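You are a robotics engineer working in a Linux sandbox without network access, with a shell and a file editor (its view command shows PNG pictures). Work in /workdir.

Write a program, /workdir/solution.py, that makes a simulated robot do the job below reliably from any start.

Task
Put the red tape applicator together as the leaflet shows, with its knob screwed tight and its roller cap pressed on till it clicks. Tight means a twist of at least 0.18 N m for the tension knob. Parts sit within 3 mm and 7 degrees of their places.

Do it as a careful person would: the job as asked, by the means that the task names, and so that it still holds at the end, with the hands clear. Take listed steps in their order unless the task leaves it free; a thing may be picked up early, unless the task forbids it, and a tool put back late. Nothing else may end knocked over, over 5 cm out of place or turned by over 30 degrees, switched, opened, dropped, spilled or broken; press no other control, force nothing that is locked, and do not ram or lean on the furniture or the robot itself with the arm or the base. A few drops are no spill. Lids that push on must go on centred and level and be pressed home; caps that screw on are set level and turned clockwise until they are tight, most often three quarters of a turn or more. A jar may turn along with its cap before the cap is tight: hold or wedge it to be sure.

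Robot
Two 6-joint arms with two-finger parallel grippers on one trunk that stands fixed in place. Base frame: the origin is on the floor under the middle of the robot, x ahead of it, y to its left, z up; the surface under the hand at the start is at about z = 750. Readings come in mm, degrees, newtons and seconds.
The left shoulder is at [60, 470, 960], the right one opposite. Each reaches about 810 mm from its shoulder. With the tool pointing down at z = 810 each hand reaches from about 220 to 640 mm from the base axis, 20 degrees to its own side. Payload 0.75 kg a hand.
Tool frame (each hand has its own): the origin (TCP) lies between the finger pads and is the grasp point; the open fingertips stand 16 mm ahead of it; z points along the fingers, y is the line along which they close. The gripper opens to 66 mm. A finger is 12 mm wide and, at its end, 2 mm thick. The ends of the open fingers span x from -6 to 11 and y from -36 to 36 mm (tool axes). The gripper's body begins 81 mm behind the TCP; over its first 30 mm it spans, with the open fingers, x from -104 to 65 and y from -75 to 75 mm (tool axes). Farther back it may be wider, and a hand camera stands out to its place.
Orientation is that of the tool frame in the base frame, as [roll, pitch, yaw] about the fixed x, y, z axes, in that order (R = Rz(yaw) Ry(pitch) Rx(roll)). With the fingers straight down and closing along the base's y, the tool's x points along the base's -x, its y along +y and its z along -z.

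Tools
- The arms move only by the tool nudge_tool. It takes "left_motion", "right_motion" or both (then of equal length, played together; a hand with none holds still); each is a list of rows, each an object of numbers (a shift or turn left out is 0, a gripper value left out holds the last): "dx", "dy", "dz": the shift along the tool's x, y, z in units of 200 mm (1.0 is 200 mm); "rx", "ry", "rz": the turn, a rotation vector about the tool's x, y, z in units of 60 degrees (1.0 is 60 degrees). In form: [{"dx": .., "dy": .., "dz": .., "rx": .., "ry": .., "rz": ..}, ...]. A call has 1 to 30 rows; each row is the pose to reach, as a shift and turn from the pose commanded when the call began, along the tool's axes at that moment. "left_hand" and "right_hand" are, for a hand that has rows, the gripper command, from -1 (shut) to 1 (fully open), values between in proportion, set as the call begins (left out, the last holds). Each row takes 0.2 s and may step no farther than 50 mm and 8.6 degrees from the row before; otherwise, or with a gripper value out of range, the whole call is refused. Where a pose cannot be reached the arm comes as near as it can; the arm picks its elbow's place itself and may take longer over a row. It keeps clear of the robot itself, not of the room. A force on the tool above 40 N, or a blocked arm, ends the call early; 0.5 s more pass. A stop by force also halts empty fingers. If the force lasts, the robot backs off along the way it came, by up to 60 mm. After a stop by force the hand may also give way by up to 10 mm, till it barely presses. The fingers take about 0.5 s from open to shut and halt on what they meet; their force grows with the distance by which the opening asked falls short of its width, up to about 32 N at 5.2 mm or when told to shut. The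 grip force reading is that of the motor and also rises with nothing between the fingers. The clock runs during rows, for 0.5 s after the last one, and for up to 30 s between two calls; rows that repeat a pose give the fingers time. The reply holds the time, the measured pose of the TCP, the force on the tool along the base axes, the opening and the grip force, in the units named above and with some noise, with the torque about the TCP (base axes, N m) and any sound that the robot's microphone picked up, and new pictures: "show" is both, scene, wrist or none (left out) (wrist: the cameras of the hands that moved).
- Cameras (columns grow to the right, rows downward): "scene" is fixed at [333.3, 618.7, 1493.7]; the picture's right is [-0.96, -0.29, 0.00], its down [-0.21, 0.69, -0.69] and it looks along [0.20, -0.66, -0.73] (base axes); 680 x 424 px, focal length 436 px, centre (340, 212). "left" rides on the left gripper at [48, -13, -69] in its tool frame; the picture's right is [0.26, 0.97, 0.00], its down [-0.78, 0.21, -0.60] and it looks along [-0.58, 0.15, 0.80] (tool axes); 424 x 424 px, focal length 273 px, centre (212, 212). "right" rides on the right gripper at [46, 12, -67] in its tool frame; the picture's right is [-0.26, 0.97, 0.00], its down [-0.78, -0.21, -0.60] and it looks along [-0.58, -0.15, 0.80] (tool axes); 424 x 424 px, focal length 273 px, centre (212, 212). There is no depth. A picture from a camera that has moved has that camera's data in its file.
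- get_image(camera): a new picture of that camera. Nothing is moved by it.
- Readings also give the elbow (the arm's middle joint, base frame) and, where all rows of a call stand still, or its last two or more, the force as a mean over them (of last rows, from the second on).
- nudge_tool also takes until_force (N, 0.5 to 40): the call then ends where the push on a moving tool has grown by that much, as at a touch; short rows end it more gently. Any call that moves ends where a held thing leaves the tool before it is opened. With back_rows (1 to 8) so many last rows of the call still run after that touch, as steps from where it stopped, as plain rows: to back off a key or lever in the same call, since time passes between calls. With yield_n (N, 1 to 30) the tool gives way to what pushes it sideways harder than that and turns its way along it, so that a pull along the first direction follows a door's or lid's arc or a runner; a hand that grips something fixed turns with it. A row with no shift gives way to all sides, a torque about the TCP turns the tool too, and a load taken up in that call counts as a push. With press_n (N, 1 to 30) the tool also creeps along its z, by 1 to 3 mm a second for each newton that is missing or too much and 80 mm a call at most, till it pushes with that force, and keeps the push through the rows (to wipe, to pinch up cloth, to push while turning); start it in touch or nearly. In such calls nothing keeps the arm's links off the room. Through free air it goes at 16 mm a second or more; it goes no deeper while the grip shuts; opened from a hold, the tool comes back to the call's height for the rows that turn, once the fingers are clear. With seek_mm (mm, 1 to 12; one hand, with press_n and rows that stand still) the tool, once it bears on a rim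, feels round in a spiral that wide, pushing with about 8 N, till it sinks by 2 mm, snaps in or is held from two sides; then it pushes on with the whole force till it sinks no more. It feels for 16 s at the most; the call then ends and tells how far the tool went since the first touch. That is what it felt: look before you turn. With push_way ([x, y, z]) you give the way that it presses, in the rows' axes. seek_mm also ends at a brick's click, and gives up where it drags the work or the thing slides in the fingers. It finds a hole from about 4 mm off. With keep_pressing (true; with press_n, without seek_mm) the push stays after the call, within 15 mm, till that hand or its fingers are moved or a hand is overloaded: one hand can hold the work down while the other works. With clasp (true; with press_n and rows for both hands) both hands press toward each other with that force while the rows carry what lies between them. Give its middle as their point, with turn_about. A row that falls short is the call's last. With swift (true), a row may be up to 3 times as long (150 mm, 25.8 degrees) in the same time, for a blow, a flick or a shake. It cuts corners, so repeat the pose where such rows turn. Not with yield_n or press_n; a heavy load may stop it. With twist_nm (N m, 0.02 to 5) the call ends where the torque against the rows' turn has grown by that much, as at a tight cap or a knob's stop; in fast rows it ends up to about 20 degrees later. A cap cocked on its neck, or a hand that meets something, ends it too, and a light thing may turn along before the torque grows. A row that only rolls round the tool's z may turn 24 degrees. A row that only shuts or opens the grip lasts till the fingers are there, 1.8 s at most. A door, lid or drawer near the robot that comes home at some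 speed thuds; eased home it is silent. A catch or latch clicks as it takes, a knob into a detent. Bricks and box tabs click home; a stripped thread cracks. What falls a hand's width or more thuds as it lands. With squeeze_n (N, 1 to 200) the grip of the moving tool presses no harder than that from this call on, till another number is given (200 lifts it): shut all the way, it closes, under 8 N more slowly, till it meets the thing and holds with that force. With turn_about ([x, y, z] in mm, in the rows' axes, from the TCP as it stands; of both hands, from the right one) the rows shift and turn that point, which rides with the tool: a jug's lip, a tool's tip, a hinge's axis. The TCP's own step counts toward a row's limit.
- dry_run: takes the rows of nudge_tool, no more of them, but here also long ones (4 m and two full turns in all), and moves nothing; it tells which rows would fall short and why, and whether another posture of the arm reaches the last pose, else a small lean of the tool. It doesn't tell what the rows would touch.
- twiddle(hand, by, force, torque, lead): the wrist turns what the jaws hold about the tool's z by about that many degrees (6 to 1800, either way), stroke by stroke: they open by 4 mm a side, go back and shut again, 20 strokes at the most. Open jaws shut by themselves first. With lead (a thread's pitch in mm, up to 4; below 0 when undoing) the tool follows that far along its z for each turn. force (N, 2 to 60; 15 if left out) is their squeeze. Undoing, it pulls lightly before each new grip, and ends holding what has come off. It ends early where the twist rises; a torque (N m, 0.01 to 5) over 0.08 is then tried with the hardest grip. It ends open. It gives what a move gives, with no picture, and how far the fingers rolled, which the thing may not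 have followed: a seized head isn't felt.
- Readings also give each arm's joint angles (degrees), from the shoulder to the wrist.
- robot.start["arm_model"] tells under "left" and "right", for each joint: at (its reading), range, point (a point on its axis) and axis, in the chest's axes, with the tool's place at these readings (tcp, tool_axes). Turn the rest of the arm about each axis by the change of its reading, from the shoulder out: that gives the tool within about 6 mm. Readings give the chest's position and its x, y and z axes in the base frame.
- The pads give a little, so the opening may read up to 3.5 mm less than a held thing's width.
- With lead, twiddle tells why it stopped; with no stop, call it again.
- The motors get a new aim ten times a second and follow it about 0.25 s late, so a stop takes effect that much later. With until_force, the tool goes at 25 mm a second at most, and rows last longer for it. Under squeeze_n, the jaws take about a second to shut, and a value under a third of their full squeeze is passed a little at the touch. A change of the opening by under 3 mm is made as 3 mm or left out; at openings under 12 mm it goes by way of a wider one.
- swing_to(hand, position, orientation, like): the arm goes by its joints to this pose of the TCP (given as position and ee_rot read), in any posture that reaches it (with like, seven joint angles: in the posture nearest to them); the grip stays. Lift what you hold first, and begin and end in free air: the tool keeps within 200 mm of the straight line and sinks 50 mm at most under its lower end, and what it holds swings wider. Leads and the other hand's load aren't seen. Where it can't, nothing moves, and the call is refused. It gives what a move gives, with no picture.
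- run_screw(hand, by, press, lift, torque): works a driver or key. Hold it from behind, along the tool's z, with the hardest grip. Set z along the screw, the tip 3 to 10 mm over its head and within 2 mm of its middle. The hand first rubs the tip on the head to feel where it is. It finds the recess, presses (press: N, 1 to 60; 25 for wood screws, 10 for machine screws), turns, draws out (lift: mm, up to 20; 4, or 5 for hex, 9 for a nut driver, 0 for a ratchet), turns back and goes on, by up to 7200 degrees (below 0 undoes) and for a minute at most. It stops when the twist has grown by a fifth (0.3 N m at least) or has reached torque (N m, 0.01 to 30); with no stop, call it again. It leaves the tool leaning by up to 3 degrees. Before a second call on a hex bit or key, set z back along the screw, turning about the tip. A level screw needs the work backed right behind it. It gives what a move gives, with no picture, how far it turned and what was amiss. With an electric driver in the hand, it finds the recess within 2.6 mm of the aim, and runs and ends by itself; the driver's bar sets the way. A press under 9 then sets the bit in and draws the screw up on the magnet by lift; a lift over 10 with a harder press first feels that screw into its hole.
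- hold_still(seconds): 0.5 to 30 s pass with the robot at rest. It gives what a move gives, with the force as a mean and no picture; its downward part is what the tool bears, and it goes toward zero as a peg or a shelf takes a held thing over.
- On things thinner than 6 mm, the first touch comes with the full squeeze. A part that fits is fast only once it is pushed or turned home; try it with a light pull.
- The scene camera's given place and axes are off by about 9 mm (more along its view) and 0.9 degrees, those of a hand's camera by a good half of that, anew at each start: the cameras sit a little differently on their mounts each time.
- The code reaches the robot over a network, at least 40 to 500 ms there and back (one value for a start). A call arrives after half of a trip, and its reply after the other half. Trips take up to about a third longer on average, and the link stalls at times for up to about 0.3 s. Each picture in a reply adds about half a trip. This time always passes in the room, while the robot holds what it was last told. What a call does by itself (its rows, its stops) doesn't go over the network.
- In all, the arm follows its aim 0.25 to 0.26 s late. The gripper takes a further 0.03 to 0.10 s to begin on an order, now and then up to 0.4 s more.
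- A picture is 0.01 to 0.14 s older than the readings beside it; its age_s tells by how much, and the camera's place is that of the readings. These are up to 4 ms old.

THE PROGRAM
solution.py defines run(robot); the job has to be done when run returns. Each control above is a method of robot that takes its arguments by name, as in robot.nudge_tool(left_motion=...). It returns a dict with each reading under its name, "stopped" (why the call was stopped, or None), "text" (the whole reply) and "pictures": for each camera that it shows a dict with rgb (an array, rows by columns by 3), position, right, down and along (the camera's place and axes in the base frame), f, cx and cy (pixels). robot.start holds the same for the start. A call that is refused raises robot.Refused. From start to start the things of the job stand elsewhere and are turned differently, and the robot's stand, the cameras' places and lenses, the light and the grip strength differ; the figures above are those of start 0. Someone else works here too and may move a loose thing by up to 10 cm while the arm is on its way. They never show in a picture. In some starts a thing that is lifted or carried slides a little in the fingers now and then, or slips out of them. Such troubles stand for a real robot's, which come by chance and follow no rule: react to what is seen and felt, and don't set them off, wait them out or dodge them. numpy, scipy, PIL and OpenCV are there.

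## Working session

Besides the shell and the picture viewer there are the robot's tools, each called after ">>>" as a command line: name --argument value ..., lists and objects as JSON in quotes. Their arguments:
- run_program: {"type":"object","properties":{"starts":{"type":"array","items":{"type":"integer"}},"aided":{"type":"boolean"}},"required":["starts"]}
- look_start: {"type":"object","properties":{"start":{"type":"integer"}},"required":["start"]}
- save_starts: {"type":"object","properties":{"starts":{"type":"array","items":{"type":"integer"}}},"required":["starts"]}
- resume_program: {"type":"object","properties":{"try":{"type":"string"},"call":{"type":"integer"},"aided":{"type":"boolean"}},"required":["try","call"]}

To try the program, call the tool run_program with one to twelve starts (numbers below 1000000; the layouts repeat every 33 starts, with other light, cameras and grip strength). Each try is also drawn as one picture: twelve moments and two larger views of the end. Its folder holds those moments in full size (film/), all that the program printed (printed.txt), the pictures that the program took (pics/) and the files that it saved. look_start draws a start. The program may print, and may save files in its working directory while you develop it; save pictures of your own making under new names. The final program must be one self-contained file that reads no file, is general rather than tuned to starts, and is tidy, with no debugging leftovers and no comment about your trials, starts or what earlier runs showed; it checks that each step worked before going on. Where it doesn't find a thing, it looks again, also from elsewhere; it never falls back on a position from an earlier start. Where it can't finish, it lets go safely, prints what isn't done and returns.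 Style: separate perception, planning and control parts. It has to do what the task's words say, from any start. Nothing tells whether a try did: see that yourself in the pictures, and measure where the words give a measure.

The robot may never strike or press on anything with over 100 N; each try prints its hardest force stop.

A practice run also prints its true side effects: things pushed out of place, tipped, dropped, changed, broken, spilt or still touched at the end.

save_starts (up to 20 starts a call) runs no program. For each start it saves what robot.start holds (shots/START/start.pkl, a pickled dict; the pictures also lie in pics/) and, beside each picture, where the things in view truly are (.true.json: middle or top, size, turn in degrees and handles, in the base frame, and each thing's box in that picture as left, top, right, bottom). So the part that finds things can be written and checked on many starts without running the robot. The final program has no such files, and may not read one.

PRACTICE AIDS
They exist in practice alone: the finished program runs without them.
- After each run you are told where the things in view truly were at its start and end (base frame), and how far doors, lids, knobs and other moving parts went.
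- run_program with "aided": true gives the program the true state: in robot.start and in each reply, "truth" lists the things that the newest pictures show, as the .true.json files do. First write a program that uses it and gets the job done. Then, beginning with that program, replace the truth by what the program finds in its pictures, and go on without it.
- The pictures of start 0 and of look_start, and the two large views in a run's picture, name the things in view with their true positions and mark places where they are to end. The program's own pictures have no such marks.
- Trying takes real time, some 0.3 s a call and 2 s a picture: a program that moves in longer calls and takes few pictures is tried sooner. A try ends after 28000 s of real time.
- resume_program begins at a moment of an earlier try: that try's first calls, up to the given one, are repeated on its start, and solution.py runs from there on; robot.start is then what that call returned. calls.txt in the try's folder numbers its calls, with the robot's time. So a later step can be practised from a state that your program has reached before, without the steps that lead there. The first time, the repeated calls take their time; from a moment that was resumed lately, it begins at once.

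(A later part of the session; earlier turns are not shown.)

```bash
cd /workdir; cat src/a_geometry.py src/b_things.py src/c_arm.py
```

```text
"""Puts the hand tape applicator together as its leaflet shows.

Lengths are in mm, angles in radians unless a name says otherwise, poses are 4 x 4 matrices in the base frame.
The parts of this file: geometry, models of the things and the robot, perception, planning, control, the job.
"""
from collections import namedtuple
from contextlib import suppress
from copy import copy
from itertools import product

import cv2
import numpy as np
from scipy.spatial.transform import Rotation

DEG = np.pi / 180
BOARD_Z = 758.0
BOARD_SIZE = (330.0, 800.0)
SIDES = {'left': 1, 'right': -1}


class Trouble(Exception):
    """A step did not work out."""


# ---------------------------------------------------------------- geometry

def rot(vector):
    return cv2.Rodrigues(np.array(vector, float))[0]


def pose(position=(0, 0, 0), turn=(0, 0, 0)):
    out = np.eye(4)
    out[:3, :3], out[:3, 3] = rot(turn), position
    return out


def flat(x, y, yaw=0.0, z=BOARD_Z):
    return pose((x, y, z), (0, 0, yaw))


def up(height):
    return pose((0, 0, height))


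def twist(six):
    return pose(six[:3], six[3:])


def untwist(matrix):
    return np.r_[matrix[:3, 3], Rotation.from_matrix(matrix[:3, :3]).as_rotvec()]


def inv(matrix):
    out = np.eye(4)
    out[:3, :3] = matrix[:3, :3].T
    out[:3, 3] = -out[:3, :3] @ matrix[:3, 3]
    return out


def apply(matrix, points):
    return np.asarray(points, float) @ matrix[:3, :3].T + matrix[:3, 3]


def adjoint(matrix):
    """Carries twists out of the frame that the matrix places."""
    turn = matrix[:3, :3]
    return np.block([[turn, np.cross(matrix[:3, 3], turn.T).T], [np.zeros((3, 3)), turn]])


def yaw_of(matrix):
    return np.arctan2(matrix[1, 0], matrix[0, 0])


def lean_of(matrix):
    return np.arccos(min(1.0, abs(matrix[2, 2])))


def level(matrix, z=None):
    """The pose set upright, at its own height or this one."""
    return flat(*matrix[:2, 3], yaw_of(matrix), matrix[2, 3] if z is None else z)


def level_about(matrix, point):
    """The pose set upright by a turn about this point of it."""
    return pose(apply(matrix, point) - apply(level(matrix), point)) @ level(matrix)


def wrap(angle, period=2 * np.pi):
    return (angle + period / 2) % period - period / 2


def norm(vectors):
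    return np.linalg.norm(vectors, axis=-1)


def spread(mm, degrees):
    """Standard deviations of a pose; each argument is one number or one per axis."""
    return np.r_[np.broadcast_to(mm, 3), np.broadcast_to(degrees, 3) * DEG]


def pointing(position, heading, tilt=0.0, roll=0.0):
    """Tool pose with the fingers down, tilted toward the heading, which is also the way its camera looks."""
    return pose(position, (0, 0, heading)) @ pose(turn=(roll, 0, 0)) @ pose(turn=(0, np.pi - tilt, 0))


def between(start, end, share):
    step = untwist(inv(start) @ end)
    return start @ twist(step * share)


def polygon(radius, sides=10, centre=(0, 0)):
    angles = np.arange(sides) * 2 * np.pi / sides
    return radius * np.c_[np.cos(angles), np.sin(angles)] + centre


def rectangle(x0, x1, y0, y1):
    return np.array([(x0, y0), (x1, y0), (x1, y1), (x0, y1)], float)


def at_height(outline, z):
    return np.c_[outline, np.full(len(outline), float(z))]


def loop(points):
    return [(points[i - 1], points[i]) for i in range(len(points))]


class Prism:
    """An upright solid over a convex, counter-clockwise outline."""

    def __init__(self, outline, bottom, top):
        self.outline, self.bottom, self.top = outline, bottom, top
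        self.corners = np.r_[at_height(outline, bottom), at_height(outline, top)]
        along = np.roll(outline, -1, 0) - outline
        outward = np.c_[along[:, 1], -along[:, 0]] / norm(along)[:, None]
        self.normals = np.r_[at_height(outward, 0), [(0, 0, 1), (0, 0, -1)]]
        self.offsets = np.r_[(outward * outline).sum(1), top, -bottom]

    def edges(self):
        low, high = np.split(self.corners, 2)
        return loop(low) + loop(high) + list(zip(low, high))

    def hides(self, eye, points, shrink=0.15):
        room = self.offsets - shrink - self.normals @ eye
        rate = (points - eye) @ self.normals.T
        rate[np.abs(rate) < 1e-9] = 1e-9
        when = room / rate
        return np.where(rate < 0, when, 0).max(1) < np.where(rate > 0, when, 1).min(1).clip(max=1)

    def distance(self, points):
        """A lower bound that is exact in front of each face; negative inside."""
        return (points @ self.normals.T - self.offsets).max(-1)


# ---------------------------------------------------------------- models of the things

class Shape:
    """A thing with its origin under its middle.

    solids: the prisms that have its colour; others: further ones; edges: the lines that show on it;
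    rounds: (centre, radius, bottom, top) of round walls, whose outlines depend on the view;
    period: the turn after which it looks the same, 0 if round.
    """

    def __init__(self, solids, edges, rounds=(), period=0, others=()):
        self.solids, self.bodies, self.edges = solids, solids + list(others), np.array(edges, float)
        self.rounds, self.period = rounds, period * DEG
        self.corners = np.vstack([solid.corners for solid in self.bodies])
        self.height, self.radius = self.corners[:, 2].max(), norm(self.corners[:, :2]).max()
        grid = at_height(np.mgrid[-96:97:12, -96:97:12].reshape(2, -1).T, 1.5)
        self.underside = np.r_[grid[self.distance(grid) < 0] * (1, 1, 0), self.corners[self.corners[:, 2] < 5]]

    def distance(self, points):
        return np.min([solid.distance(points) for solid in self.bodies], 0)

    def edges_from(self, eye):
        sides = []
        for centre, radius, bottom, top in self.rounds:
            x, y = eye[:2] - centre
            for way in (-1, 1):
                angle = np.arctan2(y, x) + way * np.arccos(min(1, radius / np.hypot(x, y)))
                point = centre + radius * np.array([np.cos(angle), np.sin(angle)])
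                sides.append(((*point, bottom), (*point, top)))
        return np.r_[self.edges, np.reshape(sides, (-1, 2, 3))]


def circle(radius, z, centre=(0, 0)):
    return loop(at_height(polygon(radius, 40 if radius > 20 else 24 if radius > 6 else 12, centre), z))


def round_shape(radius, height, bore):
    edges = circle(radius, 0) + circle(radius, height) + circle(bore, height)
    return Shape([Prism(polygon(radius, 24), 0, height)], edges, [(np.zeros(2), radius, 0, height)])


def box_shape(length, width, height):
    solid = Prism(rectangle(-length / 2, length / 2, -width / 2, width / 2), 0, height)
    return Shape([solid], solid.edges(), period=180)


def bar_shape():
    """The edges across its ends count several times, as they alone show how it sits in the fingers."""
    face = [(8.3, 0), (9.8, 4), (9.8, 56), (8.3, 60), (-8.3, 60), (-9.8, 56), (-9.8, 4), (-8.3, 0)]
    near, far = (np.array([(x, y, z) for x, z in face]) for y in (-1.45, 1.45))
    across = [(near[k], far[k]) for k in (0, 1, 3, 4, 6, 7)]
    solids = [Prism(rectangle(-x, x, -1.45, 1.45), z, 60 - z) for x, z in face[:2]]
    return Shape(solids, loop(near) + loop(far) + 4 * across, period=360)


def knob_shape():
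    body = Prism(polygon(16, 12), 4.1, 16)
    return Shape([body, Prism(polygon(10, 12), 0, 4.1)], body.edges() + circle(4.25, 16), period=30)


def tape_shape():
    outer, inner = polygon(50.55, 64), polygon(38.3, 64)
    solids = [Prism(np.r_[outer[np.arange(k - 5, k + 1)], inner[[k, k - 5]]], 0, 48) for k in range(0, 64, 4)]
    edges = circle(50.55, 0) + circle(50.55, 48) + circle(40.7, 48) + circle(37.9, 48)
    return Shape(solids, edges, [(np.zeros(2), 50.55, 0, 48)])


def cap_shape():
    solids = [Prism(polygon(7.5, 24), 0, 11.9), Prism(polygon(5.3, 24), 0, 14)]
    return Shape(solids, circle(7.5, 0) + circle(7.5, 11.9), [(np.zeros(2), 7.5, 0, 11.9)])


def hub_shape():
    solids = [Prism(polygon(43, 40), 0, 3), Prism(polygon(11, 24), 0, 53)]
    solids += [Prism(outline, 0, top) for half, top in ((37.1, 34), (33, 42.3))
               for outline in (rectangle(-half, half, -1.4, 1.4), rectangle(-1.4, 1.4, -half, half))]
    edges = circle(43, 3) + circle(43, 0) + circle(11, 53) + circle(4.5, 53)
    for quarter, y in product(range(4), (-1.4, 1.4)):
        fin = [(11, y, 42.3), (33, y, 42.3), (37.1, y, 34), (37.1, y, 3)]
        edges += loop(apply(flat(0, 0, quarter * 90 * DEG, 0), fin))[1:]
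    return Shape(solids, edges, period=90)


SPINDLE, SPINDLE_TOP = np.array([-25.13, -11.37]), 83.0
PIN, PIN_TOP = np.array([58.03, 10.6]), 65.8
SOCKET, SOCKET_TOP = np.array([71.0, 41.7]), 19.7
NOTCH, NOTCH_FLOOR = np.array([-21.12, 50.0]), 55.67
PLATE_TOP = 2.85


def frame_shape():
    plate = np.array([(85, 51.25), (-85, 51.25), (-79.09, 0.74), (-57.02, -41.3), (-25.17, -51.25), (4.84, -39.28),
                      (72.65, 0.54), (85.3, 34.65)])
    socket = Prism(rectangle(57.15, 84.75, 36.28, 47.06), PLATE_TOP, SOCKET_TOP)
    wall = [(-80.8, PLATE_TOP), (-80.8, 61.67), (-57.53, 61.67), (-57.53, NOTCH_FLOOR), (15.29, NOTCH_FLOOR),
            (15.29, 61.67), (42.47, 61.67), (42.47, PLATE_TOP)]
    inner, outer = (np.array([(x, y, z) for x, z in wall]) for y in (48.74, 51.25))
    edges = (loop(at_height(plate, PLATE_TOP)) + loop(at_height(plate, 0)) + socket.edges()[4:]
             + loop(at_height(rectangle(60.5, 81.5, 39.78, 43.67), SOCKET_TOP))
             + loop(inner)[1:] + loop(outer)[1:] + list(zip(inner, outer))[1:-1]
             + circle(3.15, SPINDLE_TOP, SPINDLE) + circle(2.12, PIN_TOP, PIN))
    solids = [Prism(plate, 0, PLATE_TOP), socket] + [
        Prism(rectangle(x0, x1, 48.74, 51.25), 0, top)
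        for x0, x1, top in ((-80.8, 42.47, NOTCH_FLOOR), (-80.8, -57.53, 61.67), (15.29, 42.47, 61.67))]
    rods = [(SPINDLE, 3.83, 20, SPINDLE_TOP - 2), (PIN, 2.87, 20, PIN_TOP - 2)]
    others = [Prism(polygon(radius - 0.1, 12, centre), 0, top + 1) for centre, radius, _, top in rods]
    return Shape(solids, edges, rods, 360, others)


SHAPES = {
    'frame': frame_shape(),
    'ring': round_shape(16, 8, 4.5),
    'hub': hub_shape(),
    'tape': tape_shape(),
    'collar': round_shape(13.05, 8, 4.45),
    'knob': knob_shape(),
    'roller': round_shape(11, 54, 3.5),
    'cap': cap_shape(),
    'holder': box_shape(69.8, 49.8, 20),
    'bar': bar_shape(),
    'grip': box_shape(69.5, 12.4, 41.4),
}


# In the leaflet's order: where on the frame each part goes, the height of its seat, and the height of what guides it.
SEATS = {
    'ring': (SPINDLE, PLATE_TOP, SPINDLE_TOP),
    'hub': (SPINDLE, PLATE_TOP + 8, SPINDLE_TOP),
    'tape': (SPINDLE, PLATE_TOP + 11, PLATE_TOP + 50.3),
    'collar': (SPINDLE, PLATE_TOP + 61, SPINDLE_TOP),
    'knob': (SPINDLE, PLATE_TOP + 69, SPINDLE_TOP),
    'roller': (PIN, PLATE_TOP, PIN_TOP),
    'cap': (PIN, PLATE_TOP + 54.5, PIN_TOP),
    'bar': (SOCKET, PLATE_TOP, SOCKET_TOP),
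    'grip': (NOTCH, 22.3, NOTCH_FLOOR),
}


class Scene:
    """Where the things are: loose ones in the base frame, mounted ones in the frame's axes.

    brace: the pose of the hand that holds the frame down, while it does; mishaps: tool poses at setbacks.
    """

    def __init__(self):
        self.board, self.loose, self.mounted, self.brace, self.mishaps = None, {}, {}, None, []

    def places(self, **supposed):
        loose = {**self.loose, **supposed}
        on_frame = self.mounted.items() if 'frame' in loose else ()
        return {**loose, **{name: loose['frame'] @ seat for name, seat in on_frame}}

    def others(self, *names, **supposed):
        return [(name, place) for name, place in self.places(**supposed).items() if name not in (*names, *supposed)]

    def riders(self, name):
        """The things that go along with this one."""
        return {'frame': list(self.mounted), 'holder': ['bar'] * ('bar' in self.loose)}.get(name, [])

    def supposing(self, name, place):
        """A copy in which a loose thing stands elsewhere."""
        other, change = copy(self), place @ inv(self.loose[name])
        other.loose = {key: change @ old if key in (name, *self.riders(name)) else old for key, old in self.loose.items()}
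        return other

    def within_board(self, points):
        """How far inside the board's border these points lie."""
        local = (points[..., :2] - self.board[:2, 3]) @ self.board[:2, :2]
        return (np.array(BOARD_SIZE) / 2 - np.abs(local)).min(-1)


# ---------------------------------------------------------------- model of the robot

MOUNTS = {'left': pose((47.9, -12.6, -69.7), np.array([-31.18, -24.0, 72.42]) * DEG),
          'right': pose((47.9, 12.6, -69.5), np.array([-25.69, -33.39, 100.8]) * DEG)}
FULL_OPENING = 66.0
STAND_FRONT, STAND_TOP = 150, 880
TIP = np.array([4.0, 0.0, 16.0])


def finger_front(depth):
    return 8.86 + 0.204 * depth


def finger_corners(opening, depth):
    """Corners of the cross-section of the finger on the tool's +y side, this far behind its end."""
    inner, outer = opening / 2 + 0.1 * depth, opening / 2 + 2.12 + 0.429 * depth
    return np.array([(x, y, TIP[2] - depth) for x in (finger_front(depth), -0.89 - 0.361 * depth)
                     for y in (inner - 0.045, outer)])


def finger_points(opening):
    corners = np.array([finger_corners(opening, depth) for depth in (0, 3, 6, 10, 14, 19, 25, 32, 40, 50, 60, 70)])
    points = np.concatenate([corners, (corners[:, :2] + corners[:, 2:]) / 2], 1).reshape(-1, 3)
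    return np.r_[points, points * (1, -1, 1)]


BODY_POINTS = np.r_[np.mgrid[-104:65:13j, -75:75:11j, -81:-81:1j].reshape(3, -1).T,
                    np.mgrid[-104:90:5j, -75:75:4j, -160:-120:2j].reshape(3, -1).T,
                    np.mgrid[36:64:3j, -36:36:6j, -57:-57:1j].reshape(3, -1).T]
# A closer outline: the fingers' rail, the boxes before and behind it, and the wrist.
HAND_OUTLINE = np.vstack([np.mgrid[x0:x1:5j, -y:y:9j, z0:z1:3j].reshape(3, -1).T for x0, x1, y, z0, z1 in (
    (-28, 28, 75, -111, -81), (-104, -28, 25, -132, -81), (28, 65, 30, -100, -57), (-36, 36, 36, -220, -111))])


def hand_points(opening, held):
    """Points on the outside of the hand and of what it holds."""
    load = [apply(held[1], SHAPES[held[0]].underside)] if held else []
    return np.vstack([finger_points(opening)[::3], BODY_POINTS, *load])


class Arm:
    """Kinematics of one arm: as its motors read, and as it truly stands once calibrated."""
    JOINTS = [0, 1, 3, 4, 5, 6]
    HAND_LENGTH = 200.0
    # Expected errors of the joints' zeros, the shoulder's place and the tool's place.
    ERROR_SPREAD = np.r_[np.array([1, 0.7, 0.7, 2.5, 1.5, 2.5]) * DEG, spread(3, 0.4), spread(0.8, 0.3)]

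    def __init__(self, start, side):
        model, chest = start['arm_model'][side], np.array(start['chest position'])
        self.side = side
        self.rest = np.radians(model['at'])[self.JOINTS]
        self.limits = np.radians(model['range'])[self.JOINTS]
        self.points = np.array(model['point'])[self.JOINTS] + chest
        self.axes = np.array(model['axis'])[self.JOINTS]
        self.axes /= norm(self.axes)[:, None]
        self.tool = pose(model['tcp'] + chest, Rotation.from_matrix(np.transpose(model['tool_axes'])).as_rotvec())
        self.shoulder = self.points[1]
        self.errors = np.zeros(18)
        self.mount, self.board_tone = MOUNTS[side], None

    def chain(self, joints):
        """The tool's pose as read, and each joint's twist in the base frame."""
        place, axes, points = np.eye(4), [], []
        for axis, point, angle in zip(self.axes, self.points, joints - self.rest):
            axes.append(place[:3, :3] @ axis)
            points.append(apply(place, point))
            step = pose(turn=axis * angle)
            step[:3, 3] = point - step[:3, :3] @ point
            place = place @ step
        return place @ self.tool, np.c_[np.cross(points, axes), axes].T

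    def jacobian(self, joints):
        """Shift and turn of the tool along the base axes for each joint."""
        place, twists = self.chain(joints)
        return adjoint(pose(-place[:3, 3])) @ twists

    def unchain(self, goal, joints):
        """Joints near the given ones that read as this pose, or None."""
        weight = spread(1, 200 / DEG)
        for _ in range(30):
            place, twists = self.chain(joints)
            miss = untwist(goal @ inv(place))
            miss[:3] = goal[:3, 3] - place[:3, 3]
            if norm(miss * weight) < 0.01:
                return joints
            rate = weight[:, None] * (adjoint(pose(-place[:3, 3])) @ twists)
            step = np.linalg.solve(rate.T @ rate + 4 * np.eye(6), rate.T @ (miss * weight))
            joints = joints + step / max(1, np.abs(step).max() / 0.4)
        return None

    def read(self, reply):
        """The joints, taken from the tool's pose, which is read more finely than they are."""
        joints = np.radians(reply[self.side + '_joint angles'])[self.JOINTS]
        turn = Rotation.from_euler('xyz', reply[self.side + '_ee_rot'], degrees=True).as_rotvec()
        finer = self.unchain(pose(reply[self.side + '_position'], turn), joints)
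        return joints if finer is None else finer

    def base_error(self):
        return pose(self.shoulder) @ twist(self.errors[6:12]) @ pose(-self.shoulder)

    def place(self, joints):
        return self.base_error() @ self.chain(joints + self.errors[:6])[0] @ twist(self.errors[12:])

    def error_twists(self, joints):
        """How each of the calibrated errors moves the hand."""
        place, twists = self.chain(joints + self.errors[:6])
        return np.c_[twists, adjoint(pose(self.shoulder)), adjoint(place)]

    def stretch(self, goal):
        """Distance from the shoulder to the wrist."""
        return norm(goal[..., :3, 3] - self.HAND_LENGTH * goal[..., :3, 2] - self.shoulder)

    def solve(self, goal, near=None, spare=8):
        """Joints that truly bring the tool to the goal, with so many degrees to spare, or None."""
        seed = near
        if near is None:
            x, y, _ = goal[:3, 3] - self.HAND_LENGTH * goal[:3, 2] - self.shoulder
            seed = np.array([-np.arctan2(y, x) * np.sign(-self.axes[0, 2]), 25 * DEG, 85 * DEG, 0, 70 * DEG, 0])
            seed[5] = untwist(inv(self.chain(seed)[0]) @ goal)[5] * np.sign(self.axes[5] @ self.tool[:3, 2])
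        joints = self.unchain(inv(self.base_error()) @ goal @ inv(twist(self.errors[12:])), seed + self.errors[:6])
        if joints is None:
            return None
        joints = joints - self.errors[:6]
        if near is None:
            joints[5] = wrap(joints[5])
        margin = np.minimum((8, 2, 8, 8, 8, 8), spare) * DEG
        inside = (joints > self.limits[:, 0] + margin) & (joints < self.limits[:, 1] - margin)
        return joints if inside.all() else None
```

```bash
cd /workdir; cat src/d_perception.py
```

```text
# ---------------------------------------------------------------- perception

def sample(image, pixels):
    where = (pixels - 0.5).astype(np.float32)
    return cv2.remap(image, where[..., 0], where[..., 1], cv2.INTER_LINEAR, borderMode=cv2.BORDER_REPLICATE)


def find_edges(image, pixels, normals, reach, polarity=None):
    """Offset along each normal to the best step in the image, and that step's size."""
    offsets = np.arange(-reach - 1.5, reach + 1.51, 0.5)
    lines = pixels[:, None] + offsets[:, None] * normals[:, None]
    profile = sum(sample(image, lines + k * (normals[:, None, ::-1] * (-1, 1))) for k in (-1, 0, 1)) / 3
    steps, offsets = profile[:, 3:] - profile[:, :-3], (offsets[3:] + offsets[:-3]) / 2
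    steps = norm(steps) if polarity is None else steps * polarity[:, None]
    before, here, after = steps[:, :-2], steps[:, 1:-1], steps[:, 2:]
    score = np.where((here >= before) & (here > after), here * np.exp(-0.5 * (offsets[1:-1] / reach) ** 2), 0)
    best = np.arange(len(pixels)), score.argmax(1)
    bend = np.minimum(before[best] - 2 * here[best] + after[best], -1e-9)
    fine = np.clip(0.5 * (before[best] - after[best]) / bend, -1, 1) * 0.5
    return offsets[1:-1][best[1]] + fine, np.where(score[best] > 0, here[best], 0)


class Picture:
    """A hand camera's picture; the camera's place follows the arm's calibration."""

    def __init__(self, arm, reply, held=None):
        data = reply['pictures'][arm.side]
        self.arm, self.joints, self.opening = arm, arm.read(reply), reply[arm.side + '_gripper_width']
        self.raw, self.focal, self.centre = data['rgb'], data['f'], np.array([data['cx'], data['cy']])
        self.size, self.held = np.array(self.raw.shape[1::-1]), held

    def foreseen(self, **state):
        """This camera's geometry with the hand in another state."""
        other = copy(self)
        vars(other).update(state)
        return other

    def smooth(self, blur=0.5):
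        return cv2.GaussianBlur(self.raw.astype(np.float32), (0, 0), blur)

    def tool(self):
        return self.arm.place(self.joints)

    def camera(self):
        return self.tool() @ self.arm.mount

    def project(self, points):
        """Pixels of points given in the camera's axes."""
        return points[..., :2] / np.maximum(points[..., 2:], 1) * self.focal + self.centre

    def rays(self, pixels):
        return np.c_[(pixels - self.centre) / self.focal, np.ones(len(pixels))]

    def on_plane(self, pixel, z):
        camera = self.camera()
        ray = camera[:3, :3] @ self.rays(np.array([pixel]))[0]
        return camera[:3, 3] + ray * (z - camera[2, 3]) / min(ray[2], -0.05)

    def silhouette(self, clouds, grow=0):
        """Mask of the convex hulls of these point sets, given in the camera's axes."""
        mask = np.zeros(self.raw.shape[:2], np.uint8)
        for cloud in clouds:
            hull = cv2.convexHull(((self.project(cloud) - 0.5).clip(-3000, 3000) * 8).round().astype(np.int32))
            cv2.fillConvexPoly(mask, hull, 1, shift=3)
        return cv2.dilate(mask, np.ones((2 * grow + 1,) * 2, np.uint8)) > 0

    def covered(self, but=None):
        """Where the hand itself, or what it holds, is in the way."""
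        finger = np.r_[finger_corners(self.opening, 0), finger_corners(self.opening, 50),
                       finger_corners(self.opening, 78)[2:]]
        block = np.array(list(product((0, 28), self.opening / 2 + np.array([5, 45]), (-56, -46))))
        clouds = [part * (1, way, 1) for part in (finger, block) for way in (1, -1)]
        if self.held and self.held[0] != but:
            clouds += [apply(self.held[1], solid.corners) for solid in SHAPES[self.held[0]].bodies]
        return self.silhouette([apply(inv(self.arm.mount), cloud) for cloud in clouds], 4)

    def before_fingers(self, points):
        x, _, z = apply(self.arm.mount, points).T
        return x > finger_front((TIP[2] - z).clip(0, 15))

    def shows(self, pixels, covered):
        inside = ((pixels > 4) & (pixels < self.size - 4)).all(-1)
        column, row = np.moveaxis(np.where(inside[..., None], pixels, 0).astype(int), -1, 0)
        return inside & ~covered[row, column]

    def edge_rates(self, points, normals):
        """How far edge points move along their normals for a twist in the camera's axes."""
        rate = np.c_[normals, -(normals * points[:, :2]).sum(1) / points[:, 2]] * self.focal / points[:, 2:]
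        return np.c_[rate, np.cross(points, rate)]


def fit_mount(picture):
    """Finds how the camera sits on the hand from the outlines of the open fingers."""
    lines = []
    for way in (1, -1):
        near, far = (finger_corners(picture.opening, depth) * (1, way, 1) for depth in (0, 1))
        for start, step, lengths, outward in ((near[1], far[1] - near[1], np.linspace(2, 26, 25), -way),
                                              (near[2], far[2] - near[2], np.linspace(2, 45, 30), way),
                                              (near[0], near[2] - near[0], np.linspace(0.15, 0.85, 12), way)):
            lines += [(start + step * length, start + step * (length + 0.01 * outward)) for length in lengths]

    def outline(mount):
        points = apply(inv(mount), lines)
        pixels = picture.project(points)
        along = pixels[:, 1] - pixels[:, 0]
        return points[:, 0], pixels[:, 0], along[:, ::-1] * (-1, 1) / norm(along)[:, None]

    nominal = MOUNTS[picture.arm.side]
    points, _, normals = outline(nominal)
    shifts = np.array(list(product(range(-10, 11), range(-10, 11), range(-16, 17, 2))), float)
    pixels, light = picture.project(points - shifts[:, None]), np.log(picture.smooth(1.5).max(2) + 12)
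    contrast = (sample(light, pixels + 4 * normals) - sample(light, pixels - 4 * normals)).clip(-0.3, 0.5)
    error = np.r_[shifts[contrast.sum(1).argmax()], 0, 0, 0]
    grey, prior = picture.smooth(0.6).mean(2), np.diag(spread((3, 3, 6), 0.3) ** -2)
    for reach in (6, 4, 4, 3, 3, 2, 2, 2, 2):
        points, pixels, normals = outline(nominal @ twist(error))
        image, least = (np.log(grey + 12), 0.15) if reach > 3 else (grey, 6)
        offset, step = find_edges(image, pixels, normals, reach, np.ones(len(pixels)))
        weight = 3 * (step > least) * (pixels < picture.size - 3).all(1) / (1 + (4 * offset / reach) ** 2)
        rate = -picture.edge_rates(points, normals)
        error += np.linalg.solve(rate.T * weight @ rate + prior, rate.T @ (weight * offset) - prior @ error)
    return nominal @ twist(error), np.mean((step > least) & (np.abs(offset) < 0.6))


def tones(picture):
    """Logarithms of red over green, blue over green and green."""
    red, green, blue = np.log(picture.smooth(0.8) + 8).transpose(2, 0, 1)
    return np.dstack([red - green, blue - green, green])


def over(value, level, width=0.06):
    return np.clip((value - level) / width + 0.5, 0, 1)


def likeness(picture, name):
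    """For each pixel, from 0 to 1, how much its colour is that of the named thing."""
    if name == 'frame':
        red, green, blue = picture.smooth(0.8).transpose(2, 0, 1)
        return over(np.minimum(red - green, red - 2 * green + blue) / (red + 15), 0.12, 0.2)
    red, blue, light = (tones(picture) - picture.arm.board_tone).transpose(2, 0, 1)
    grey = over(blue - red, 0.14, 0.14) * over(0.48, blue) * over(red, -0.3) * over(0.1, red)
    if name == 'ring':
        return over(-0.3, red, 0.4) * over(0.3, blue, 0.2)
    if name == 'cap':
        return over(blue, 0.42, 0.3) * over(-0.15, red)
    if name == 'hub':
        return grey * over(light, -1.15, 0.3)
    if name in ('knob', 'roller'):
        return np.maximum(grey * over(-0.35, light, 0.2).clip(0.6), over(-1.3, light, 0.3) * over(0.2, red))
    if name == 'tape':
        return np.maximum(over(red - blue, 0.25, 0.2) * over(blue, -0.65, 0.2) * over(0.35, red), grey)
    if name == 'holder':
        return over(red + 0.35 * blue, 0.035, 0.04) * over(0.3, red) * over(0.3, np.abs(blue)) * over(0, light, 0.2)
    yellow = over(-0.33 if name == 'collar' else -0.42, blue, 0.35)
    return np.maximum(yellow, over(light, 0.5, 0.2)) if name == 'collar' else yellow


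def belief(mm, degrees, axes=np.eye(4)):
    """Inverse covariance of a thing's pose, from its spreads along and about axes that are placed on the thing."""
    carry = adjoint(inv(axes))
    return carry.T * spread(mm, degrees) ** -2.0 @ carry


class Sight:
    """How a thing at a given pose shows in a picture, where the hand and other things may hide it."""

    def __init__(self, picture, scene, name, place):
        self.picture, self.scene, self.name, self.shape, self.place = picture, scene, name, SHAPES[name], place
        self.camera, self.covered = picture.camera(), picture.covered(but=name)

    def visible_edges(self):
        """Edge points in the camera's axes, their pixels and normals, and on which side an outline has the thing."""
        seen = inv(self.camera) @ self.place
        eye, project = inv(seen)[:3, 3], self.picture.project
        edges = self.shape.edges_from(eye)
        ends = project(apply(seen, edges))
        counts = np.clip(norm(ends[:, 1] - ends[:, 0]) / 3, 1, 100).round().astype(int)
        index = np.repeat(np.arange(len(edges)), counts)
        share = (np.arange(len(index)) - (np.cumsum(counts) - counts)[index] + 0.5) / counts[index]
        own = edges[index, 0] + share[:, None] * (edges[index, 1] - edges[index, 0])
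        points = apply(seen, own)
        keep = self.picture.shows(project(points), self.covered) & (points[:, 2] > 20)
        if self.picture.held and self.picture.held[0] == self.name:
            keep |= self.picture.shows(project(points), self.covered & False) & self.picture.before_fingers(points)
        for solid in self.shape.bodies:
            keep &= ~solid.hides(eye, own)
        for name, place in self.scene.others(**{self.name: self.place}):
            change = inv(place) @ self.place
            for solid in SHAPES[name].bodies:
                keep &= ~solid.hides(apply(change, eye), apply(change, own), -1.0)
        points, along = points[keep], (ends[:, 1] - ends[:, 0])[index[keep]]
        pixels, normals = project(points), along[:, ::-1] * (-1, 1) / (norm(along)[:, None] + 1e-9)
        beside = [apply(inv(seen), self.picture.rays(pixels + way * 0.7 * normals) * 2000) for way in (1, -1)]
        hits = [np.any([solid.hides(eye, far, 0) for solid in self.shape.solids], 0) for far in beside]
        return points, pixels, normals, hits[0] * 1.0 - hits[1]

    def rates(self, points, normals):
        return self.picture.edge_rates(points, normals) @ adjoint(inv(self.camera) @ self.place)

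    def doubt(self, point):
        """How uncertain a fit would leave this point of the thing."""
        points, _, normals, polarity = self.visible_edges()
        rate, carry = self.rates(points, normals), adjoint(pose(-np.asarray(point)))[:3]
        information = rate.T * np.where(polarity != 0, 0.5, 0.2) @ rate
        return np.sqrt(np.trace(carry @ np.linalg.inv(information + belief(3, 1.5)) @ carry.T))


class Fit(Sight):
    """A thing's pose in a picture, found by laying its model's edges on those that show.

    place: the pose; information: its inverse covariance in the thing's axes, from the picture alone;
    count: its edge points in view; agreement: the share of them that lie on an edge of the picture;
    support: that share of its outline.
    """

    def __init__(self, picture, scene, name, guess, prior, coarse=(8, 6, 4, 3), by_colour=True):
        super().__init__(picture, scene, name, guess)
        self.guess, self.count, self.support, self.agreement, self.information = guess, 0, 0.0, 0.0, np.zeros((6, 6))
        self.colour, self.likeness = picture.smooth(), likeness(picture, name) if by_colour and name != 'bar' else None
        for reach in tuple(coarse) + (2.5, 2, 1.5, 1.5, 1.2):
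            points, pixels, normals, polarity = self.visible_edges()
            if len(points) < 8:
                return
            offset, found = self.measure(pixels, normals, polarity, reach)
            rate = self.rates(points, normals)
            weight = found / (1 + ((2 if reach > 2.5 else 4) * offset / reach) ** 2) / (0.4 * reach) ** 2
            self.information = rate.T * weight @ rate
            pull = rate.T @ (weight * offset) + prior @ untwist(inv(self.place) @ guess)
            self.place = self.place @ twist(np.linalg.solve(self.information + prior, pull))
        close = found & (np.abs(offset) < 0.7)
        self.count, self.agreement = len(close), close.mean()
        self.support = (close[polarity != 0].sum() + self.agreement) / (np.count_nonzero(polarity) + 1)

    def quality(self):
        return self.support + self.agreement

    def holds(self, count, share):
        return self.count >= count and min(self.support, self.agreement) >= share

    def measure(self, pixels, normals, polarity, reach):
        if reach > 2.5 and self.likeness is not None:
            offset, step = find_edges(self.likeness, pixels, normals, reach, polarity)
            return offset, step > 0.1
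        offset, step = find_edges(self.colour, pixels, normals, reach)
        return offset, step > 5


def best_fit(picture, scene, name, guess, prior):
    """The better of the fits from this guess with and without a search by colour."""
    fits = [Fit(picture, scene, name, guess, prior)]
    if not fits[0].holds(0, 0.85):
        fits += [Fit(picture, scene, name, guess, prior, coarse, False) for coarse in ((), (5, 4, 3))]
    return max(fits, key=Fit.quality)


def fit_seated(picture, scene, name, seat):
    """The fit of a part in its seat, where the bar leans to either side and the knob may be turned."""
    turns = {'bar': [(0, 0, 0), (4, 0, 0), (-4, 0, 0)], 'knob': [(0, 0, 0), (0, 0, 10), (0, 0, -10)]}.get(name, [(0, 0, 0)])
    return max((best_fit(picture, scene, name, seat @ pose(turn=np.radians(turn)), belief((2, 2, 1.5), (3, 3, 8)))
                for turn in turns), key=Fit.quality)


def fit_held(picture, pad, known):
    """The fit of the held thing; it has slid down or swung round between the pads only if that shows clearly."""
    name, held = picture.held
    axes, firm, big = inv(held) @ pose(pad), 0.3 if name == 'bar' else 1, name == 'frame'
    loose = belief((1.5, 0.3 * firm, 1.5), (1.5, 3, 6) if big else (0.7 * firm, 2, firm), axes)

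    def fit(slide, swing):
        guess = picture.tool() @ pose(pad + (0, 0, slide), (0, swing * DEG, 0)) @ pose(-pad) @ held
        return Fit(picture, Scene(), name, guess, loose, (16, 12, 10, 8, 6, 4, 3) if big else (5, 4, 3), big)

    def pixels(found):
        return picture.project(apply(inv(found.camera) @ found.place, found.shape.corners))

    if known:
        best = Fit(picture, Scene(), name, picture.tool() @ held, belief(0.15, (0.4, 0.2, 0.4), axes), (), False)
    else:
        best = best_fit(picture, Scene(), name, picture.tool() @ held, loose)
    for good, least, options in ((1.55, 0, product((0, 4, 8, -4), (0, 7, -7))),
                                 (1, 1.3, product((0, 7, -7), range(-90, 91, 9)))):
        if best.quality() < good:
            other = max((fit(*option) for option in options), key=lambda found: found.quality() * (found.count > 20))
            gain, apart = other.quality() - best.quality(), norm(pixels(other) - pixels(best)).max()
            clear = (gain > (0.35 if known else 0.1) and apart > 3) or (gain > 0.5 and other.quality() > 1.75)
            if clear and other.quality() > least:
                best = other
    return best


def tape_offset(picture, spot, rise=0):
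    """How far the mounted tape's top is seen from where it belongs, round a spindle at this spot."""
    tape = flat(*spot, 0, BOARD_Z + SEATS['tape'][1])
    fits = [best_fit(picture, Scene(), 'tape', up(z) @ tape, belief((5, 5, 1.5 + z / 2), 0.5 + z / 4)) for z in {0, rise}]
    return apply(max(fits, key=Fit.quality).place, (0, 0, 48)) - apply(tape, (0, 0, 48))


def fit_knob(picture, guess):
    """The fit of the knob on the spindle; it stands out poorly, so the tape round it is found first."""
    guess = pose(tape_offset(picture, guess[:2, 3])) @ guess
    prior = belief((1, 1, 2), (0.5, 0.5, 6))
    return max((Fit(picture, Scene(), 'knob', guess @ flat(0, 0, yaw * DEG, 0), prior, (5, 4, 3), False)
                for yaw in (0, 10, -10)), key=Fit.quality)


GRID = 2.0
WORK_AREA = np.dstack(np.meshgrid(np.arange(130, 780, GRID), np.arange(-640, 640, GRID)))


def from_above(pictures, images, area, z):
    """Weighted sum of these images, laid on a level plane, and the sum of the weights."""
    total, weights = 0, 0
    for picture, image in zip(pictures, images):
        points = apply(inv(picture.camera()), np.dstack([area, np.full(area.shape[:2], z)]))
        pixels = picture.project(points)
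        weight = np.float32(picture.shows(pixels, picture.covered()) * (300 / norm(points)) ** 2)
        total, weights = total + (sample(image, pixels).T * weight.T).T, weights + weight
    return total, weights


def board_tone(pictures):
    """The board's colour to this camera: the median over the middle of the work area."""
    total, weights = from_above(pictures, map(tones, pictures), WORK_AREA[150:-150, 70:-100], BOARD_Z)
    return np.median(total[weights > 0] / weights[weights > 0, None], 0).astype(np.float32)


def find_board(pictures):
    """Pose of the rectangle along whose border the colour steps most clearly from the board's to another."""
    total, weights = from_above(pictures, [tones(p) - p.arm.board_tone for p in pictures], WORK_AREA, BOARD_Z)
    unlike = np.minimum(norm(total / (weights[..., None] + 1e-6) / (0.1, 0.1, 0.5)), 1.5)
    unlike = np.where(weights > 0, unlike, 0.5).astype(np.float32)
    area, found = np.dstack(np.mgrid[-230:231, -120:121][::-1]) * GRID, []
    for yaw in np.arange(-8, 8.1, 0.5) * DEG:
        outside = (np.abs(area @ rot((0, 0, yaw))[:2, :2]) - np.array(BOARD_SIZE) / 2).max(2)
        border = np.float32(np.clip(outside / GRID, -1, 1) * np.exp(-(outside / 8) ** 2))
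        score = cv2.filter2D(unlike - 0.5, -1, border, borderType=cv2.BORDER_CONSTANT)
        found.append((score.max(), flat(*WORK_AREA.reshape(-1, 2)[score.argmax()], yaw)))
    return max(found, key=lambda entry: entry[0])[1]


def spots(pictures, name, allowed, count):
    """The likeliest places of a thing, at any turn: its colour fills its sections, and not the ring around them."""
    shape, likes, score = SHAPES[name], [likeness(picture, name) for picture in pictures], 0
    steps = int((shape.radius + 12) / GRID)
    radius = norm(np.dstack(np.mgrid[-steps:steps + 1, -steps:steps + 1])) * GRID
    rows, columns = (np.flatnonzero(allowed.any(axis)) for axis in (1, 0))
    window = np.s_[max(rows[0] - steps, 0):rows[-1] + steps, max(columns[0] - steps, 0):columns[-1] + steps]
    area, radii = WORK_AREA[window], np.arange(0, shape.radius + 3, 1.0)
    heights = [1.5] if name == 'frame' else [1.5, 0.5 * shape.height, 0.8 * shape.height]
    for z in heights:
        share = [np.mean(shape.distance(at_height(polygon(r, 60), z)) < 0) for r in radii]
        total, weights = from_above(pictures, likes, area, BOARD_Z + z)
        reach = radii[np.flatnonzero(share)[-1]]
        for sign, kernel in ((1, np.interp(radius, radii, share)), (-0.8, (radius > reach + 2) & (radius < reach + 11))):
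            filled, seen = (cv2.filter2D(image, -1, np.float32(kernel / kernel.sum())) for image in (total, weights))
            score = score + sign * filled / (seen + 0.15) / len(heights)
    score, found = np.where(allowed[window], score, 0), []
    while len(found) < count and score.max() > 0.12:
        found.append(area.reshape(-1, 2)[score.argmax()])
        score[norm(area - found[-1]) < shape.radius + 8] = 0
    return found


def matches(picture, scene, name, guesses, leeway):
    """Slides the thing's silhouette over its colour, from each guess; gives (score, pose) pairs, the best first."""
    shape, back, clear = SHAPES[name], inv(picture.camera()), np.float32(~picture.covered())
    pad, found = 450, []
    like, clear = np.pad(likeness(picture, name) * clear, pad), np.pad(clear, pad)
    layers = [(solid.corners, 1.0) for solid in shape.solids]
    if name == 'frame':
        layers += [(apply(seat, SHAPES[part].corners), 0.0) for part, seat in scene.mounted.items()]
    for guess in guesses:
        seen = back @ guess
        middle = apply(seen, (0, 0, shape.height / 4))
        scale = picture.focal / max(middle[2], 50)
        reach, band = min(int(leeway * scale) + 1, 150), int((45 if name == 'frame' else max(0.2 * shape.radius, 4)) * scale) + 1
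        layers.sort(key=lambda layer: (layer[0][:, 2].max() > 5, -norm(apply(seen, layer[0].mean(0)))))
        clouds = [picture.project(apply(seen, corners)) for corners, _ in layers]
        low, high = np.vstack(clouds).min(0).astype(int) - band - 1, np.vstack(clouds).max(0).astype(int) + band + 2
        (x0, y0), (x1, y1) = low - reach + pad, high + reach + pad
        if min(x0, y0) < 0 or max(x1, y1) > len(like):
            continue
        inside, whole = np.zeros((2, *(high - low)[::-1]), np.float32)
        for cloud, (_, value) in zip(clouds, layers):
            hull = cv2.convexHull(((cloud - 0.5 - low) * 8).astype(np.int32))
            cv2.fillConvexPoly(inside, hull, value, shift=3)
            cv2.fillConvexPoly(whole, hull, 1.0, shift=3)
        stamps = inside, cv2.dilate(whole, np.ones((2 * band + 1,) * 2)) - inside
        filled, shown = ([cv2.matchTemplate(image[y0:y1, x0:x1], stamp, cv2.TM_CCORR) for stamp in stamps]
                         for image in (like, clear))
        sizes = [0.85 * part + 0.15 * stamp.sum() + 1e-6 for part, stamp in zip(shown, stamps)]
        score = filled[0] / (sizes[0] + filled[1]) if name == 'frame' else filled[0] / sizes[0] - filled[1] / sizes[1]
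        _, best, _, shift = cv2.minMaxLoc(score)
        spot = picture.on_plane(picture.project(middle) + shift - reach, BOARD_Z + shape.height / 4)
        found.append((best, flat(*spot[:2], yaw_of(guess))))
    return sorted(found, key=lambda entry: -entry[0])


def turned(name, spot, step):
    """The thing's poses on this spot, in steps of so many degrees."""
    return [flat(*spot, yaw) for yaw in np.arange(0, SHAPES[name].period or DEG, step * DEG)]


def locate(picture, scene, name, spot, rough=False):
    """The best fit of a thing that stands near this spot, or None; rough is for an arm not yet calibrated."""
    shape, fits, guesses = SHAPES[name], [], turned(name, spot, 20)
    prior = belief(25, 7) if rough else belief((6, 6, 1.5), (0.4, 0.4, 8))
    coarse = (24, 18, 14, 12, 10, 8, 6, 5, 4, 3)[0 if rough else 3 if name == 'frame' else 7:]
    tries, apart = (9, 5 * DEG) if name == 'hub' else (4, min(25 * DEG, shape.period / 4))
    for leeway in (100, 40) if name == 'frame' else [max(0.7 * shape.radius, 8)]:
        guesses = [place for _, place in matches(picture, scene, name, guesses, leeway)[:8]]
    guesses = turned(name, guesses[0][:2, 3], 10) if guesses else []
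    for score, place in matches(picture, scene, name, guesses, max(0.3 * shape.radius, 5)):
        fresh = all(abs(wrap(yaw_of(place) - yaw_of(fit.guess), shape.period)) > apart for fit in fits)
        if score > 0.25 and fresh and len(fits) < tries and all(fit.agreement < 0.9 for fit in fits):
            fits.append(Fit(picture, scene, name, place, prior, coarse))
            fits[-1].merit = score + fits[-1].support + 2 * fits[-1].agreement
    fits = [fit for fit in fits if (fit.holds(100, 0.68) if name == 'frame' else fit.count > 14 and fit.support > 0.55)]
    return max(fits, key=lambda fit: fit.merit, default=None)


def find_frame(picture, scene, guess=None):
    """The frame's fit, at the guess or wherever else in this picture it is, or None."""
    if guess is not None:
        fit = Fit(picture, scene, 'frame', guess, belief(6, 2), (12, 8, 6, 4, 3))
        if fit.holds(80, 0.72):
            return fit
    allowed = np.ones(WORK_AREA.shape[:2], bool) if scene.board is None else scene.within_board(WORK_AREA) > -40
    for spot in spots([picture], 'frame', allowed, 3):
        fit = locate(picture, scene, 'frame', spot, rough=scene.board is None)
        if fit:
            return fit
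    return None


def find_thing(pictures, scene, name):
    """The best fit of a thing in any of these pictures, or None."""
    allowed, fits = scene.within_board(WORK_AREA) > -25, []
    for other, place in scene.others(name, 'bar'):
        allowed &= norm(WORK_AREA - place[:2, 3]) > (30 if other in ('frame', 'grip') else SHAPES[other].radius)
    for spot in spots(pictures, name, allowed, 3):
        middle = np.array([*spot, BOARD_Z + SHAPES[name].height / 2])
        views = [p for p in pictures if p.shows(p.project(apply(inv(p.camera()), middle)), p.covered())]
        views.sort(key=lambda picture: norm(picture.camera()[:3, 3] - middle))
        fits += [locate(picture, scene, name, spot) for picture in views[:3]]
    return max(filter(None, fits), key=lambda fit: fit.merit, default=None)


class Calibration:
    """Finds both arms' errors from sightings of the frame, which lies flat on the board."""
    NOISE = np.diag(spread(0.25, 0.08) ** 2)

    def __init__(self, arms):
        self.arms, self.sightings, self.stands = list(arms), [], []

    def add(self, fit, moved=False):
        """Takes a sighting in, as of the frame where it last stood or, if that fits far better, in a new place."""
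        if not fit.holds(0, 0.7):
            return
        seen = inv(fit.camera) @ fit.place
        carry = adjoint(seen)
        scatter = carry @ np.linalg.inv(fit.information + 1e-6 * np.eye(6)) @ carry.T + self.NOISE
        sighting = (fit.picture.arm, fit.picture.joints, seen, np.linalg.cholesky(np.linalg.inv(scatter)).T)
        errors, stands, sightings, trials = [arm.errors for arm in self.arms], self.stands, self.sightings, []
        for anew in (False, True)[moved or not stands:]:
            self.restore(errors, stands + [level(fit.place, BOARD_Z)] * anew, sightings)
            self.sightings = sightings + [(*sighting, len(self.stands) - 1)]
            trials.append((self.solve() + 25 * anew, [arm.errors for arm in self.arms], self.stands, self.sightings))
        self.restore(*min(trials, key=lambda trial: trial[0])[1:])
        self.solve()

    def restore(self, errors, stands, sightings):
        self.stands, self.sightings = stands, sightings
        for arm, error in zip(self.arms, errors):
            arm.errors = error

    def solve(self):
        size = 36 + 3 * len(self.stands)
        prior = np.r_[Arm.ERROR_SPREAD, Arm.ERROR_SPREAD, np.full(size - 36, 1e3)] ** -2
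        for leniency in (1e4, 1e3, 200, 50, 25, 25, 25):
            state = np.r_[self.arms[0].errors, self.arms[1].errors, np.zeros(size - 36)]
            normal, pull, cost = np.diag(prior), -prior * state, prior @ state ** 2
            for arm, joints, seen, whiten, stand in self.sightings:
                back, first = inv(arm.place(joints) @ arm.mount), 18 * self.arms.index(arm)
                miss = whiten @ untwist(seen @ inv(back @ self.stands[stand]))
                twists = np.c_[-arm.error_twists(joints), adjoint(self.stands[stand])[:, (0, 1, 5)]]
                rate, index = whiten @ adjoint(back) @ twists, np.r_[first:first + 18, 36 + 3 * stand + np.arange(3)]
                weight = 1 / (1 + miss @ miss / leniency)
                normal[np.ix_(index, index)] += weight * rate.T @ rate
                pull[index] += weight * rate.T @ miss
                cost -= leniency * np.log(weight)
            step = np.linalg.solve(normal, pull)
            for arm, change in zip(self.arms, (step[:18], step[18:36])):
                arm.errors = arm.errors + change
            self.stands = [place @ flat(*change, z=0) for place, change in zip(self.stands, step[36:].reshape(-1, 3))]
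        self.covariance = np.linalg.inv(normal)
        return cost
```

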